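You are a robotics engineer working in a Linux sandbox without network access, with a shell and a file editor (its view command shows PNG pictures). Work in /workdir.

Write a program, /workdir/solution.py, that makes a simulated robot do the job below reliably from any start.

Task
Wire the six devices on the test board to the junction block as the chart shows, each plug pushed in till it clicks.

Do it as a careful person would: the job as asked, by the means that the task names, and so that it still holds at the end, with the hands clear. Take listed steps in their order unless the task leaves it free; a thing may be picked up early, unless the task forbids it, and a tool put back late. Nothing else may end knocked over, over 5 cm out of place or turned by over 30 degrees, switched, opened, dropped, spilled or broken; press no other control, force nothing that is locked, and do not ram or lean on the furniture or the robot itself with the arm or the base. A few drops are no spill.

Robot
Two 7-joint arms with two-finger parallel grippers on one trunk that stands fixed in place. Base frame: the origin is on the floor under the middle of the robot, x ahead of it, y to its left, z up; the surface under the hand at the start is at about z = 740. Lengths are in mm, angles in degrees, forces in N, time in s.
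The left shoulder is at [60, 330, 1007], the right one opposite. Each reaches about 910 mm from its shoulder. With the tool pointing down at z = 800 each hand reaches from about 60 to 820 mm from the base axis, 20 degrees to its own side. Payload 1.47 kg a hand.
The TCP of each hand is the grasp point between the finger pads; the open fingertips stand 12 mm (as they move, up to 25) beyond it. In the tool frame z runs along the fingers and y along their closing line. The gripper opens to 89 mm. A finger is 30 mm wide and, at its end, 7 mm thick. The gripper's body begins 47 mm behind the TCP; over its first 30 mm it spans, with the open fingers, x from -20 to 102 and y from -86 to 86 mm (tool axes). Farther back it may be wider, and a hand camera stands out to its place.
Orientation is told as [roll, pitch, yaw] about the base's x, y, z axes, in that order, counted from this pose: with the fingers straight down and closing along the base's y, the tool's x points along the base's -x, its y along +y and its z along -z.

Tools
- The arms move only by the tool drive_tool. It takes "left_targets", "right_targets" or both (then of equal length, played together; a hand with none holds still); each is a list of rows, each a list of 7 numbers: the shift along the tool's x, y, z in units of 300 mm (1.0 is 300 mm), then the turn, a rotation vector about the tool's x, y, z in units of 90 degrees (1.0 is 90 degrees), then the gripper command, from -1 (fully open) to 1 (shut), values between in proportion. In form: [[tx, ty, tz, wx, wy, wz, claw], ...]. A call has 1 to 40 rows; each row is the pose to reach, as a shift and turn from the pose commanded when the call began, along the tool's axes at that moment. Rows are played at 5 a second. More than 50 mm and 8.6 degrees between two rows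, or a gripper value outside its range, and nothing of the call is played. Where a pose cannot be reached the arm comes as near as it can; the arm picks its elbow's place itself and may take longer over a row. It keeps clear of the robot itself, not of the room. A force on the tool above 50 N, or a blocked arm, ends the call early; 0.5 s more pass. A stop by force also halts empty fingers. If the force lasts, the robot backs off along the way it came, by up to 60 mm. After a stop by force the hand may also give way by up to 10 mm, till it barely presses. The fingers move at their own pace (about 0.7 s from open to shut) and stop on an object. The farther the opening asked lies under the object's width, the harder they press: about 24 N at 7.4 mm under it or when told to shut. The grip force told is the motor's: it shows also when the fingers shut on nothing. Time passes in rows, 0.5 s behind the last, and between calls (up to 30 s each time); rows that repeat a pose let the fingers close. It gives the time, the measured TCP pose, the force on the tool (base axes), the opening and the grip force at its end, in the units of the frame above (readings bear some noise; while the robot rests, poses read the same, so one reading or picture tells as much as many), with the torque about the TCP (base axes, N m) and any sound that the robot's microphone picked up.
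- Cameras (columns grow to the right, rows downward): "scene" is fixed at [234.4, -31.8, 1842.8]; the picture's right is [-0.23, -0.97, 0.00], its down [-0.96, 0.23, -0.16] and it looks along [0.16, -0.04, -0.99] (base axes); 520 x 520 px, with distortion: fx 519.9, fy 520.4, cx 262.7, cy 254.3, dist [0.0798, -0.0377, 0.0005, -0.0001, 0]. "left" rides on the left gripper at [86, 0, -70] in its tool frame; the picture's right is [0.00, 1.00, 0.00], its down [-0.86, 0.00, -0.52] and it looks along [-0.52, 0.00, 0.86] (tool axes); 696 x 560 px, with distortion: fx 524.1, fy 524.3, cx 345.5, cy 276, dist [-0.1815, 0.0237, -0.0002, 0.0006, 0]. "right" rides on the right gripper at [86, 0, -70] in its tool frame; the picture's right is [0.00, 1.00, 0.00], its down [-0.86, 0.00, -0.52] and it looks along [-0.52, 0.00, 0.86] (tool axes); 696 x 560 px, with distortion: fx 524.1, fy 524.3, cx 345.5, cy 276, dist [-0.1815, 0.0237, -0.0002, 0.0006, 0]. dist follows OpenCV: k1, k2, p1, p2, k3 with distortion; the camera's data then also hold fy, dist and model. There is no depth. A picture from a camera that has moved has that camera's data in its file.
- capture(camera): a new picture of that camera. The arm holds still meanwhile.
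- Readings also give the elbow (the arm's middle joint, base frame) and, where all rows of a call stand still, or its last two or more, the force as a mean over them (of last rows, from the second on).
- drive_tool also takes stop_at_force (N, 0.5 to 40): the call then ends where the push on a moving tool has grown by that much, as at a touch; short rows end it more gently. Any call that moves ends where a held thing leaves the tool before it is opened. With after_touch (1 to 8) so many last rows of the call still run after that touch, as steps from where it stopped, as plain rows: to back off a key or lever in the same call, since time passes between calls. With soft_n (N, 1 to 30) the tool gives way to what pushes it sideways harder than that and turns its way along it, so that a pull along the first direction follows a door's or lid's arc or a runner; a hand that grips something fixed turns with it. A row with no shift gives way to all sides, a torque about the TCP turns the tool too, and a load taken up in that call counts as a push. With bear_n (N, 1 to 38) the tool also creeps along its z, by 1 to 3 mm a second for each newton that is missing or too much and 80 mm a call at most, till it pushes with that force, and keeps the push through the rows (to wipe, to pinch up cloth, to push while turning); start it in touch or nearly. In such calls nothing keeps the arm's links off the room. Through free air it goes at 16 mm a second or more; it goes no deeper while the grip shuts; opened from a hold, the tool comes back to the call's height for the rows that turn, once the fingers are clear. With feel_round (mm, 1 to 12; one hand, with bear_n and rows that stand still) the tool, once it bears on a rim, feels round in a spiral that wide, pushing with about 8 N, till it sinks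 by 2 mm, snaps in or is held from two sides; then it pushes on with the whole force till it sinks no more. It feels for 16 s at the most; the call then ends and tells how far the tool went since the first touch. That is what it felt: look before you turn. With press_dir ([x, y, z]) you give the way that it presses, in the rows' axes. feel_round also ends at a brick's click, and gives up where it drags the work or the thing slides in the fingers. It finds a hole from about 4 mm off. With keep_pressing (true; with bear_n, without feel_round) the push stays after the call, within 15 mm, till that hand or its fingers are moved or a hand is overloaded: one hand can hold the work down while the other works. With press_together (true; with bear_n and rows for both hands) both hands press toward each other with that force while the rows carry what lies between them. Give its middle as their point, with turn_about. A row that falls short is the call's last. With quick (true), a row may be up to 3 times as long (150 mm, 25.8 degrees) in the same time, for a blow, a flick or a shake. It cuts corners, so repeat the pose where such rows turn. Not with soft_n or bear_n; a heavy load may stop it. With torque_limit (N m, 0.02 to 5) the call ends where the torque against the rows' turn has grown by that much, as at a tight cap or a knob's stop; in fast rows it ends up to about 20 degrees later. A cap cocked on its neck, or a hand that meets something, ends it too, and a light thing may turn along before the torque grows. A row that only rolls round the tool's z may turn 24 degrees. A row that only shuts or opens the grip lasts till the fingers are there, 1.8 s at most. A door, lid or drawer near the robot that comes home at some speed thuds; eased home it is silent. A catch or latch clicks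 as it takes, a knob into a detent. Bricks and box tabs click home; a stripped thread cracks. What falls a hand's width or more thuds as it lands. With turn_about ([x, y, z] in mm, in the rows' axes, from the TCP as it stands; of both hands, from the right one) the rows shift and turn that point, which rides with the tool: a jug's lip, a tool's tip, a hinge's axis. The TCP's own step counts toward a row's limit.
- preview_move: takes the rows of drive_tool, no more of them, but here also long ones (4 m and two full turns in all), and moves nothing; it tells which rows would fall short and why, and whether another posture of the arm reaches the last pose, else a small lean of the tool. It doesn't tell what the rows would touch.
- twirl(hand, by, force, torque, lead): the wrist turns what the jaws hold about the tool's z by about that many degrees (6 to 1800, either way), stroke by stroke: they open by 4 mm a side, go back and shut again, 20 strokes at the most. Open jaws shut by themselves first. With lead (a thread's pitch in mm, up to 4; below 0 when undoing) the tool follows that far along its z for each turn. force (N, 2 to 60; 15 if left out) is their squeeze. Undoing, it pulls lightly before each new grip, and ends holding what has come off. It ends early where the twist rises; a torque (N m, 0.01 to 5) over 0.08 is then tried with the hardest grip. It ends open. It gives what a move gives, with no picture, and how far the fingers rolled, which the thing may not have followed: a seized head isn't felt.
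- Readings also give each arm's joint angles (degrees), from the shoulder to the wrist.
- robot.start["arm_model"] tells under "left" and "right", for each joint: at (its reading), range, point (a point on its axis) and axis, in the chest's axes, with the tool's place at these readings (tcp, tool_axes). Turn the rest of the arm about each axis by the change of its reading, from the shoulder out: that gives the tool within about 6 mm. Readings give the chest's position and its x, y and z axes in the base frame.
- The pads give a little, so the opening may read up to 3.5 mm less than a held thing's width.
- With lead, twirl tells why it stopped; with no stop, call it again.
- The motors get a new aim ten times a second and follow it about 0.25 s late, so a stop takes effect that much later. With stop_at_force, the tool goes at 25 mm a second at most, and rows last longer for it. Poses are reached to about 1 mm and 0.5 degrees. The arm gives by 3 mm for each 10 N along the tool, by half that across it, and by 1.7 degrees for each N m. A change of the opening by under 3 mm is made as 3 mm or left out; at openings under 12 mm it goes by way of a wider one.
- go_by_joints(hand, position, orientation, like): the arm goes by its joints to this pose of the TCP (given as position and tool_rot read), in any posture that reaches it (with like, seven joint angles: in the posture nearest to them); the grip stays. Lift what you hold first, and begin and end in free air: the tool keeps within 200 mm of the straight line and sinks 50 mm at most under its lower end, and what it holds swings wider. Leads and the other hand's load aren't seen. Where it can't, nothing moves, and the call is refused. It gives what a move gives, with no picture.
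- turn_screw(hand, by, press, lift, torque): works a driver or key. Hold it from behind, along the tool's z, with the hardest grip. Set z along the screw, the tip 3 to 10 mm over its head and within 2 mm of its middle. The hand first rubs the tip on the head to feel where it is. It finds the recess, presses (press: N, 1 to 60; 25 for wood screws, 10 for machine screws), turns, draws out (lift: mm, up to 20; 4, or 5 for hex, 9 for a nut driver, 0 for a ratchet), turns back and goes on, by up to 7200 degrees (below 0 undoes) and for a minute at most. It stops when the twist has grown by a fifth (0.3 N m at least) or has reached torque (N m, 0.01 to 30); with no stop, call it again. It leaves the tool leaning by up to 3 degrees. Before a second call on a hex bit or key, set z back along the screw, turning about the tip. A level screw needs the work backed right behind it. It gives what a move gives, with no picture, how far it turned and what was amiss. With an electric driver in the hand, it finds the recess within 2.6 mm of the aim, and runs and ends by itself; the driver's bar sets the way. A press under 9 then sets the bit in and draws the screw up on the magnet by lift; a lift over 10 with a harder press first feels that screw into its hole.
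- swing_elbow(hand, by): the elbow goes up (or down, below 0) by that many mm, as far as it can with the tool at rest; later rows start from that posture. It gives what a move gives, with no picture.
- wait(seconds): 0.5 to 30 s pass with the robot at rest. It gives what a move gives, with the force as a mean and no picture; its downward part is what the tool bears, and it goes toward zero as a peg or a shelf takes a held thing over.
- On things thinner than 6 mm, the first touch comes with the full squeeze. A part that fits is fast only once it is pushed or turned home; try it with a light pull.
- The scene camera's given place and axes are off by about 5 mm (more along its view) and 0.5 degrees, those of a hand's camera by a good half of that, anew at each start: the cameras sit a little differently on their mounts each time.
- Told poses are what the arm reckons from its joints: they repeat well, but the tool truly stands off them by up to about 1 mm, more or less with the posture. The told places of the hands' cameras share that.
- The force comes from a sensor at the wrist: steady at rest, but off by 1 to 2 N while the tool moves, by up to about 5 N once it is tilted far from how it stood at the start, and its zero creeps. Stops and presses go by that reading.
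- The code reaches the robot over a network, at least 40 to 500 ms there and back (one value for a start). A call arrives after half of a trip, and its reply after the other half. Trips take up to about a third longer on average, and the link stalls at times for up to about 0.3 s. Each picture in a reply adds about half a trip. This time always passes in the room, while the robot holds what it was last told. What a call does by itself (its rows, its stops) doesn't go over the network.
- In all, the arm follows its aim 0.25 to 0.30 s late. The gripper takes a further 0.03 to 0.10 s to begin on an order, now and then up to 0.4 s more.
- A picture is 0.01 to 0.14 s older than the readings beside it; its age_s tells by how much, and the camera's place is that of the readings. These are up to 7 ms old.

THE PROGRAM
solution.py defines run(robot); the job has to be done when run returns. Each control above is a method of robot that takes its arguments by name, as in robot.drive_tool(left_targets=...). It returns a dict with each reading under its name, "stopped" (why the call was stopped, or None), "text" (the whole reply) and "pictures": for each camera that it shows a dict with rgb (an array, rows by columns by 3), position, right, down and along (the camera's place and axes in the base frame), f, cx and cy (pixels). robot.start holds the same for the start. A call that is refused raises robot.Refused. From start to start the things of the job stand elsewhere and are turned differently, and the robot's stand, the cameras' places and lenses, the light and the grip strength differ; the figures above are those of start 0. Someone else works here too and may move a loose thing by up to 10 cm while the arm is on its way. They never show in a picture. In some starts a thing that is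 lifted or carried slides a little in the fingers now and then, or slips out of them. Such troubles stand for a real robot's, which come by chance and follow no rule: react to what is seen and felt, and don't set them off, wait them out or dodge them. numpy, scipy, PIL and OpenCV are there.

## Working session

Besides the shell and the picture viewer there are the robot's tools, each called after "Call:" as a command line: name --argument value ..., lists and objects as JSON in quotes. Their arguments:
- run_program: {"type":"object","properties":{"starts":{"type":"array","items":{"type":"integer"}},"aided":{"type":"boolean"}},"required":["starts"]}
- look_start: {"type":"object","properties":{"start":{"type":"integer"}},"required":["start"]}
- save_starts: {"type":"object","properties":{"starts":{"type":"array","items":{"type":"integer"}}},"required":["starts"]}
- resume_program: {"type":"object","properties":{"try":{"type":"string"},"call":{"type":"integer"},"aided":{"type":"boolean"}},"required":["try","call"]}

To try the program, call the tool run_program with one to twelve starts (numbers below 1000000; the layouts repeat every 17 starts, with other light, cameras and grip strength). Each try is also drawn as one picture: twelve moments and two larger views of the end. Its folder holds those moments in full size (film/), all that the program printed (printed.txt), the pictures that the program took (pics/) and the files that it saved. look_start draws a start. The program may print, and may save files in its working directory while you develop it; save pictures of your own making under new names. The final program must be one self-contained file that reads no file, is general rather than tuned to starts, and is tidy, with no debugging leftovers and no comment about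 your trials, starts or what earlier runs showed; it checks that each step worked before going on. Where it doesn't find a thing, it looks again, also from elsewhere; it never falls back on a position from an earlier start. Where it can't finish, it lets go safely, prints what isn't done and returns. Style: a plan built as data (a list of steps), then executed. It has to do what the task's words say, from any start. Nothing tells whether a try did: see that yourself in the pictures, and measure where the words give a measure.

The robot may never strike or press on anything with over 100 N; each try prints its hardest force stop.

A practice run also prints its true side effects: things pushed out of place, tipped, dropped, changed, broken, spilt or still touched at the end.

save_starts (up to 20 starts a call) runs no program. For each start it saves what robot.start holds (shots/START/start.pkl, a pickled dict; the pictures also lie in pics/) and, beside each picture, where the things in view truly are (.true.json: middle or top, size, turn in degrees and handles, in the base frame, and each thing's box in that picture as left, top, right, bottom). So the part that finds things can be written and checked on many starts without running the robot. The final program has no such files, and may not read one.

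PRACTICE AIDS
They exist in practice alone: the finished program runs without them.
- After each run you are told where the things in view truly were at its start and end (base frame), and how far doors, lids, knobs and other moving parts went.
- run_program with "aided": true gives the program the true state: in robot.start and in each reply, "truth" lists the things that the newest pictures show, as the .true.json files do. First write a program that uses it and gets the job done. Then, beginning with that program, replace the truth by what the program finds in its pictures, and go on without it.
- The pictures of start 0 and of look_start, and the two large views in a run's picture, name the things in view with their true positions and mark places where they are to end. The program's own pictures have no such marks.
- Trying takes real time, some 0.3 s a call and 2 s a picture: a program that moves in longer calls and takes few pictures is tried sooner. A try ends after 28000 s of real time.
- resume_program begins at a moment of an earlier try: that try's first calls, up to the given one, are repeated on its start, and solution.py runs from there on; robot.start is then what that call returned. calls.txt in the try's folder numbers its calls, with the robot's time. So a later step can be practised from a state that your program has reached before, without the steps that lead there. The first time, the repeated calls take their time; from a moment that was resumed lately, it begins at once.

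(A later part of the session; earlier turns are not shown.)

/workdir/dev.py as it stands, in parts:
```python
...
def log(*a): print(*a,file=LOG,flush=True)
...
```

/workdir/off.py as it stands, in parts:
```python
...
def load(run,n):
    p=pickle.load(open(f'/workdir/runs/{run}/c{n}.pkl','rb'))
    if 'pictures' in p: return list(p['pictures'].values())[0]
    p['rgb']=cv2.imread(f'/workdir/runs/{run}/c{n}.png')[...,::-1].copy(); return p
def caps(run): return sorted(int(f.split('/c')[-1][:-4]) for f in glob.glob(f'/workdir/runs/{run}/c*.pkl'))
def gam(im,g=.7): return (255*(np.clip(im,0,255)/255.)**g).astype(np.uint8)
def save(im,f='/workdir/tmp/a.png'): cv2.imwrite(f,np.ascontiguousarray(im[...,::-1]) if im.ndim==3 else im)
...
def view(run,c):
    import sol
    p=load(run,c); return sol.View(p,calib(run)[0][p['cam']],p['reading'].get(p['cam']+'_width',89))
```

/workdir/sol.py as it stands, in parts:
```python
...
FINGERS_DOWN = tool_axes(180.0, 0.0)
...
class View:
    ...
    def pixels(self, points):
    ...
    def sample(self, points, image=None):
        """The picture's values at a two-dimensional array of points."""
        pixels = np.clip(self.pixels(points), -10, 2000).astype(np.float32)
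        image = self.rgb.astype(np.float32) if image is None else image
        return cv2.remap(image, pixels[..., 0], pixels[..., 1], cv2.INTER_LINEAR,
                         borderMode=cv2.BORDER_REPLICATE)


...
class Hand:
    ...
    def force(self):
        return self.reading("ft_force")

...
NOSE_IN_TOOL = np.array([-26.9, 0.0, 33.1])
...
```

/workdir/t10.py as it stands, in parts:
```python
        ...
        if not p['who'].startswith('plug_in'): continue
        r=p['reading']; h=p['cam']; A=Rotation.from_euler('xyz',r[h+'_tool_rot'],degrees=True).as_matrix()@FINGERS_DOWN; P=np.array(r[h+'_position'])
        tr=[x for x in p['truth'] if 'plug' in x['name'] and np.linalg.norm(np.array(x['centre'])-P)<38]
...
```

Call:
resume_program --try "013_start10" --call 110 --aided true

```text
start 10: the program ran to its end; ended at 329 s after 65 calls; force stops 0; side effects: tb grey2 b is still touched; picture: runs/014_start10/film.png
truly, at the start (base frame, mm): yellow lead middle [390.0, 229.0, 743.0]; yellow plug middle [364.0, 361.0, 747.0], turned 4.0 degrees; yellow plug middle [406.0, 363.0, 747.0], turned -178.0 degrees; grey lead middle [299.0, -146.0, 743.0]; grey plug middle [294.0, -12.0, 747.0], turned 173.0 degrees; grey plug middle [335.0, -17.0, 747.0], turned 171.0 degrees; grey lead middle [271.0, -458.0, 743.0]; grey plug middle [284.0, -324.0, 747.0], turned 165.0 degrees; grey plug middle [324.0, -334.0, 747.0], turned 165.0 degrees; yellow lead middle [432.0, 228.0, 744.0]; yellow plug middle [472.0, 356.0, 747.0], turned -26.0 degrees; yellow plug middle [511.0, 337.0, 747.0], turned -26.0 degrees; grey lead middle [400.0, -142.0, 743.0]; grey plug middle [400.0, -7.0, 747.0], turned 171.0 degrees; grey plug middle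 [442.0, -14.0, 747.0], turned 169.0 degrees; grey lead middle [424.0, -408.0, 743.0]
truly, at the end (base frame, mm): yellow lead middle [390.0, 229.0, 743.0]; yellow plug middle [364.0, 361.0, 747.0], turned 4.0 degrees; yellow plug middle [406.0, 363.0, 747.0], turned -178.0 degrees; grey lead middle [299.0, -146.0, 743.0]; grey plug middle [294.0, -12.0, 747.0], turned 173.0 degrees; grey plug middle [335.0, -17.0, 747.0], turned 171.0 degrees; grey lead middle [520.0, -243.0, 836.0]; grey plug middle [368.0, -312.0, 750.0], turned 115.0 degrees; grey plug middle [517.0, -154.0, 818.0], turned -32.0 degrees; yellow lead middle [432.0, 228.0, 744.0]; yellow plug middle [472.0, 356.0, 747.0], turned -26.0 degrees; yellow plug middle [511.0, 337.0, 747.0], turned -26.0 degrees; grey lead middle [400.0, -142.0, 743.0]; grey plug middle [400.0, -7.0, 747.0], turned 171.0 degrees; grey plug middle [442.0, -14.0, 747.0], turned 169.0 degrees; grey lead middle [577.0, -258.0, 820.0]
```

```bash
cd /workdir; grep -E "^ST" runs/014_start10/log.txt | sed -E 's/ +/ /g; s/\.0,/,/g; s/\.0\]/]/g; s/\[ /[/g' | cut -c4-170
```

```text
plain free nose [0.19 0.01 4.86] F [0. 0. 0.] T [0. 0. 0.] rot [-0.03 -0.4 0.11] ([517, -151, 810], 1, -25, [785, 835]) 
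touch nose [-0.07 0.13 -2.74] F [0.15 0.16 0.6 ] T [10.31 3.52 16.41] rot [-0.03 -0.4 0.11] ([518, -151, 802], 1, -25, [777, 828]) 
7 nose [0.05 0.44 -3.11] F [1.44 0.74 6.2 ] T [-1.38 31.1 3.73] rot [0.23 -1. 0.16] ([517, -151, 802], 2, -25, [777, 827]) 
12 nose [-0.74 0.74 -5.17] F [1.03 0.38 10.9 ] T [-1.86 12.09 31.69] rot [0.32 -1.1 -0.06] ([517, -151, 800], 3, -26, [774, 825]) 
16 nose [-1.12 0.9 -6.25] F [0.56 0.21 17. ] T [-6.92 15.7 35.45] rot [0.48 -1.41 -0.18] ([516, -150, 799], 4, -27, [774, 825]) 
19 nose [-1.38 0.87 -6.71] F [0.94 0.34 18.1 ] T [-33.01 26.39 12.38] rot [0.5 -1.51 -0.29] ([516, -150, 799], 5, -28, [773, 825]) 
comp free nose [0.34 -0.11 5.46] F [0. 0. 0.] T [0. 0. 0.] rot [-0.27 0.1 -0.25] ([518, -152, 811], 3, -28, [786, 837]) 
touch nose [-0.03 0.82 -1.47] F [-0.91 1.05 0.3 ] T [-2.61 49.9 -22.7 ] rot [-0.21 0.2 -0.16] ([518, -151, 805], 1, -28, [779, 830]) 
7 nose [-0.05 0.9 -3.43] F [2.09 2.15 5.3 ] T [3.08 52.34 -16.36] rot [0.48 0.09 -0.18] ([518, -151, 802], 1, -29, [777, 828]) 
12 nose [-0.53 0.72 -5.77] F [2.42 1.84 10.4 ] T [-6.87 28.96 -29.77] rot [0.38 0.2 -0.37] ([517, -151, 800], 2, -29, [775, 825]) 
16 nose [-0.62 0.75 -6.95] F [1.77 0.11 14.8 ] T [21.74 12.96 7.98] rot [0.52 0.39 -0.29] ([517, -151, 799], 2, -29, [774, 824]) 
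19 nose [-1.36 1.26 -10.77] F [0.34 0.23 15.1 ] T [-24.54 42.42 -34.79] rot [0.57 0.99 -0.1 ] ([517, -151, 795], 2, -30, [770, 821]) SNAP
p-2 free nose [0.13 -1.37 5. ] F [0. 0. 0.] T [0. 0. 0.] rot [0. 1.9 -0.2] ([518, -153, 811], 1, -30, [786, 836]) 
touch nose [0.19 -1.24 -0.7 ] F [-0.19 -0.07 0.6 ] T [9.44 -13.4 21.43] rot [0. 1.9 -0.2] ([518, -153, 805], 1, -30, [780, 830]) 
7 nose [0.32 -1.25 -0.64] F [1.06 0.6 9.8 ] T [-16.2 -42.94 27.84] rot [0.22 2. 0.06] ([518, -153, 805], 1, -30, [780, 830]) 
12 nose [0.22 -1.31 -0.62] F [0.21 -0.88 11.9 ] T [-10.35 -74.37 -12.12] rot [0.23 2.5 -0.04] ([518, -153, 805], 1, -30, [780, 830]) 
16 nose [0.25 -1.22 -0.65] F [1.04 0.06 17.6 ] T [-24.25 -79.96 38.98] rot [0.39 2.6 -0.17] ([518, -153, 805], 1, -30, [780, 830]) 
19 nose [0.19 -1.18 -0.65] F [0.38 0.14 19.8 ] T [-40.12 -63.88 17.36] rot [0.54 2.59 0. ] ([518, -154, 805], 1, -30, [780, 830]) 
p+2 free nose [0.85 0. 4.55] F [0. 0. 0.] T [0. 0. 0.] rot [0.13 -1.9 0.08] ([518, -151, 811], 5, -30, [785, 836]) 
touch nose [0.13 0.82 -1.55] F [-1.71 0.02 1.2 ] T [8.65 -30.11 9.4 ] rot [0.16 -1.9 0.07] ([517, -150, 804], 3, -31, [779, 830]) 
7 nose [-0.05 0.79 -3.63] F [2.8 1.66 4.6 ] T [-4.15 -7.19 2.51] rot [0.25 -1.7 0.16] ([517, -151, 803], 3, -31, [777, 828]) 
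12 nose [-0.4 0.7 -5.93] F [3.25 1.61 10.8 ] T [-0.97 2.59 23.24] rot [0.09 -1.7 -0.02] ([517, -150, 800], 3, -31, [775, 826]) 
16 nose [-0.02 0.66 -6.97] F [2.31 1.27 15.6 ] T [-6.2 8.2 1.15] rot [0.25 -1.6 -0.24] ([517, -151, 799], 3, -31, [774, 825]) 
19 nose [-0.31 0.86 -10.89] F [0.47 0.17 14.5 ] T [-1.46 71.42 16.1 ] rot [0.09 -1.3 -0.22] ([517, -151, 795], 3, -31, [770, 821]) SNAP
back free nose [-1.02 -1.03 4.84] F [0. 0. 0.] T [0. 0. 0.] rot [-0.1 -0.1 0.12] ([516, -152, 811], 2, -31, [786, 837]) 
touch nose [-0.83 0.46 -3.38] F [-0.03 0.09 0.4 ] T [13.6 -39.39 -2.08] rot [0.17 -0.3 0.17] ([517, -151, 803], 3, -31, [778, 828]) 
7 nose [-0.78 0.53 -4.89] F [4.07 2.86 5.6 ] T [9.85 -17.44 28.37] rot [0.14 0.5 -0.12] ([517, -151, 801], 2, -31, [776, 827]) 
12 nose [-0.53 0.61 -6.69] F [0.89 1.07 12.5 ] T [12.12 -40.97 16.88] rot [0.07 0.5 -0.31] ([517, -151, 800], 2, -31, [774, 825]) 
16 nose [-0.82 0.87 -7.46] F [1.98 0.4 15.6 ] T [40.32 -8.26 31.44] rot [0.32 0.7 -0.46] ([517, -151, 799], 2, -32, [774, 824]) 
19 nose [-0.74 0.71 -11.42] F [3.42 1.14 12.8 ] T [-5.68 36.01 -14.26] rot [0. 1.4 -0.3] ([518, -151, 795], 1, -32, [770, 820]) SNAP
fwd free nose [0.97 -1.06 4.75] F [0. 0. 0.] T [0. 0. 0.] rot [-0.17 0.4 -0.07] ([518, -153, 811], 2, -31, [786, 836]) 
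touch nose [0.46 -1.13 -1.45] F [-0.09 -0.03 0.6 ] T [2.2 -22.08 10.75] rot [-0.17 0.4 -0.07] ([518, -153, 805], 2, -31, [780, 830]) 
7 nose [0.44 -1.15 -1.48] F [0.74 0.59 9.5 ] T [-19.9 -60.3 16.98] rot [0.1 -0.3 -0.12] ([518, -153, 805], 3, -32, [780, 830]) 
12 nose [0.46 -1.05 -1.37] F [-0.09 -0.35 12.3 ] T [-24.96 -36.89 27.64] rot [0. 0.2 -0.3] ([518, -153, 805], 2, -32, [780, 830]) 
16 nose [0.35 -1.03 -1.43] F [0.95 0.03 17.3 ] T [-46.92 -59.83 29.71] rot [0.52 0.09 -0.09] ([518, -153, 805], 2, -32, [780, 830]) 
19 nose [0.4 -0.98 -1.47] F [1.5 0.55 19.3 ] T [-47.98 -66.23 38.21] rot [0.28 0.2 -0.25] ([518, -153, 805], 2, -32, [780, 830]) 
left free nose [0.66 1.37 4.88] F [0. 0. 0.] T [0. 0. 0.] rot [-0.03 -0.2 0.31] ([519, -150, 811], 3, -31, [786, 837]) 
touch nose [0.35 0.78 -1.76] F [-1.19 -0.54 1.2 ] T [6.85 -11.07 -18.19] rot [-0.1 -0.1 0.22] ([518, -151, 805], 1, -31, [780, 830]) 
7 nose [-0.1 0.92 -3.44] F [2.64 0.64 4.3 ] T [-5.71 26.59 -14.42] rot [-0.07 0.1 -0.29] ([518, -151, 803], 0, -32, [778, 828]) 
12 nose [0.26 0.99 -6.41] F [3.29 0.03 10.4 ] T [-5.85 36.45 -0.36] rot [0.38 0.3 -0.47] ([518, -151, 800], 1, -32, [775, 825]) 
16 nose [0.27 0.82 -7.48] F [2.06 -0.1 15.7 ] T [0.54 31.95 -7.25] rot [0.6 0.49 -0.31] ([518, -151, 799], 1, -32, [774, 824]) 
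19 nose [0.13 0.89 -11.4 ] F [2.8 0.49 13.6 ] T [-85.69 -12.32 20.16] rot [0.5 0.79 -0.29] ([518, -151, 795], 1, -32, [770, 820]) SNAP
right free nose [0.67 -0.72 4.7 ] F [0. 0. 0.] T [0. 0. 0.] rot [-0.03 0. -0.29] ([517, -153, 811], 0, -32, [786, 836]) 
touch nose [0.33 0.58 -1.96] F [0.15 0.48 0.2 ] T [23.51 13.98 19.49] rot [0.2 -0.1 -0.24] ([518, -151, 805], 1, -32, [779, 830]) 
7 nose [0.11 0.66 -4.04] F [3.53 2.88 4.9 ] T [26.2 18.43 27.65] rot [0.21 0.1 0.06] ([518, -151, 803], 1, -32, [777, 828]) 
12 nose [0.13 0.73 -6.61] F [1.15 1.8 11. ] T [4.15 -1.62 0.92] rot [0.1 0.3 -0.02] ([518, -151, 800], 0, -32, [775, 825]) 
16 nose [0.25 0.99 -7.49] F [2.08 1.29 15. ] T [14.82 19.44 12.4 ] rot [0.35 0.5 -0.26] ([518, -151, 799], 1, -32, [774, 824]) 
19 nose [0.05 0.98 -11.74] F [4.23 1.54 12.9 ] T [-30.03 36.6 -2.89] rot [0.04 0.9 -0.11] ([518, -151, 795], 0, -32, [770, 820]) SNAP
```

```bash
cd /workdir
cat > t11.py <<'E'
from off import *; import sol; from sol import *
import sys
runs=[r.split('/')[-1] for a in sys.argv[1:] for r in sorted(glob.glob('runs/'+a+'*'))]
ims=[]
for run in runs:
    for c in caps(run):
        p=load(run,c)
        if not p['who'].startswith('plug_in'): continue
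        im=gam(p['rgb'][310:490,290:400],.6); im=cv2.resize(im,None,fx=2,fy=2,interpolation=cv2.INTER_CUBIC)
        cv2.putText(im,f'{run[:3]}.{run[9:]}.{c}',(3,14),0,.5,(255,255,0),1); ims.append(im)
while len(ims)%6: ims.append(ims[0]*0)
save(np.vstack([np.hstack(ims[i:i+6]) for i in range(0,len(ims),6)]))
E
python3 t11.py 013 011
```

```text
(no output)
```

View /workdir/tmp/a.png

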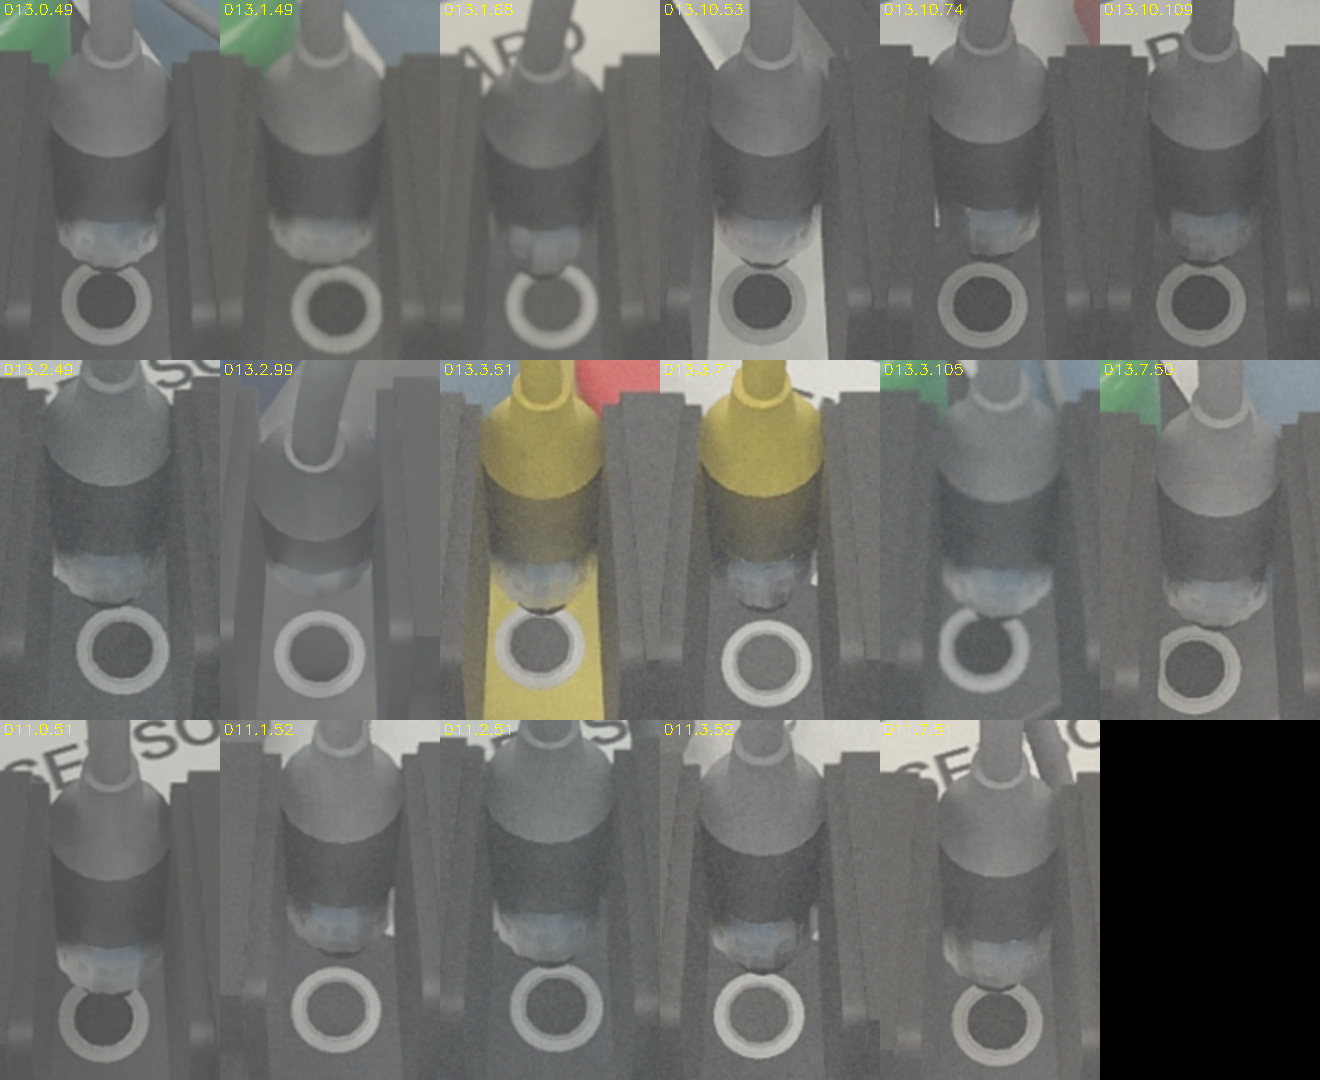

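```bash
cd /workdir; cat > t12.py <<'E'
from off import *; import sol; from sol import *
import sys
runs=[r.split('/')[-1] for a in sys.argv[1:] for r in sorted(glob.glob('runs/'+a+'*'))]
ims=[]
def arcs(P,A,a,r,phi):
    ax=A@np.array([-np.cos(np.radians(20)),0,np.sin(np.radians(20))]); fr=A@np.array([-np.sin(np.radians(20)),0,-np.cos(np.radians(20))])
    nose=P+A@NOSE_IN_TOOL
    return nose+(a-25)*ax+r*(np.cos(phi)[:,None]*fr+np.sin(phi)[:,None]*A[:,1]),fr
for run in runs:
    for c in caps(run):
        p=load(run,c)
        if not p['who'].startswith('plug_in'): continue
        v=view(run,c); r=p['reading']; h=p['cam']; A=Rotation.from_euler('xyz',r[h+'_tool_rot'],degrees=True).as_matrix()@FINGERS_DOWN; P=np.array(r[h+'_position'])
        im=gam(p['rgb'][310:490,290:400],.6); im=cv2.resize(im,None,fx=2,fy=2,interpolation=cv2.INTER_CUBIC)
        L=np.log(cv2.GaussianBlur(p['rgb'].astype(np.float32).mean(-1),(0,0),1.)+10); G=np.gradient(L,axis=0)
        out=[]
        for a,rr,sg in ((-26,3.2,-1),(-15.5,7.5,-1),(2.5,7.5,1),(16,7.5,-1)):
            pts,fr=arcs(P,A,a,rr,np.radians(np.linspace(-50,50,21)))
            sh=np.arange(-3,3.01,.1); S=sg*v.sample(pts[None]+sh[:,None,None]*fr,G).mean(1)
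            out.append((round(sh[S.argmax()],1),int(S.max()*1000)))
            for q in v.pixels(pts)[::2]: cv2.circle(im,tuple(np.round((q-[290,310]+.5)*2-.5).astype(int)),1,(255,0,0),-1)
        tr=[x for x in p['truth'] if 'plug' in x['name'] and np.linalg.norm(np.array(x['centre'])-P)<38]
        print(run,c,[(float(a),b) for a,b in out],[(((np.array(x['centre'])-P)@A-[-3.41,0,24.55])@np.array([[-.94,0,.342],[-.342,0,-.94]]).T,x['tilt']) for x in tr])
        cv2.putText(im,f'{run[:3]}.{run[9:]}.{c}',(3,14),0,.5,(255,255,0),1); ims.append(im)
while len(ims)%6: ims.append(ims[0]*0)
save(np.vstack([np.hstack(ims[i:i+6]) for i in range(0,len(ims),6)]))
E
python3 t12.py 013 011
```

```text
013_start0 49 [(0.6, 52), (0.9, 80), (1.0, 44), (1.3, 81)] [(array([-0.16,  0.78]), 1)]
013_start1 49 [(-1.3, 39), (-1.0, 52), (-0.3, 43), (-1.4, 49)] [(array([-0.34, -0.4 ]), 1)]
013_start1 68 [(0.6, 32), (0.6, 35), (0.0, 51), (-1.5, 16)] [(array([ 1.7 , -0.01]), 1)]
013_start10 53 [(0.8, 71), (1.0, 76), (2.4, 47), (2.7, 60)] []
013_start10 74 [(-1.3, 64), (-0.9, 92), (-0.9, 40), (-0.4, 46)] []
013_start10 109 [(0.4, 41), (0.7, 60), (0.4, 50), (0.9, 47)] [(array([0.5 , 0.22]), 2)]
013_start2 49 [(-0.1, 38), (0.3, 36), (0.0, 38), (2.9, 31)] [(array([0.04, 0.09]), 1)]
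013_start2 99 [(-3.0, 9), (-2.5, 47), (1.2, 43), (2.9, 28)] [(array([0.77, 3.51]), 11)]
013_start3 51 [(-0.6, 85), (-0.5, 99), (0.6, 45), (-0.6, 43)] [(array([ 1.18, -1.3 ]), 1)]
013_start3 71 [(-1.0, 93), (-0.7, 135), (-1.1, 40), (-0.7, 46)] [(array([-0.74,  0.28]), 0)]
013_start3 105 [(1.2, 46), (1.6, 67), (1.5, 48), (2.0, 49)] [(array([0.96, 0.74]), 2)]
013_start7 50 [(-1.0, 75), (-0.6, 101), (-0.8, 48), (-0.6, 96)] [(array([ 1.17, -0.36]), 0)]
011_start0 51 [(1.2, 69), (1.6, 78), (1.9, 52), (2.5, 84)] [(array([2.06, 0.89]), 3)]
011_start1 52 [(-1.6, 48), (-1.4, 65), (-1.8, 53), (-1.6, 59)] [(array([-0.21,  0.15]), 0)]
011_start2 51 [(-0.3, 27), (-0.3, 38), (-0.4, 33), (2.4, 34)] [(array([-0.24, -0.39]), 1)]
011_start3 52 [(-1.0, 58), (-0.6, 93), (-0.7, 51), (-0.4, 53)] [(array([-0.86,  0.22]), 1)]
011_start7 51 [(-1.1, 68), (-1.0, 88), (-1.1, 58), (-1.0, 47)] [(array([ 0.66, -0.02]), 1)]
```

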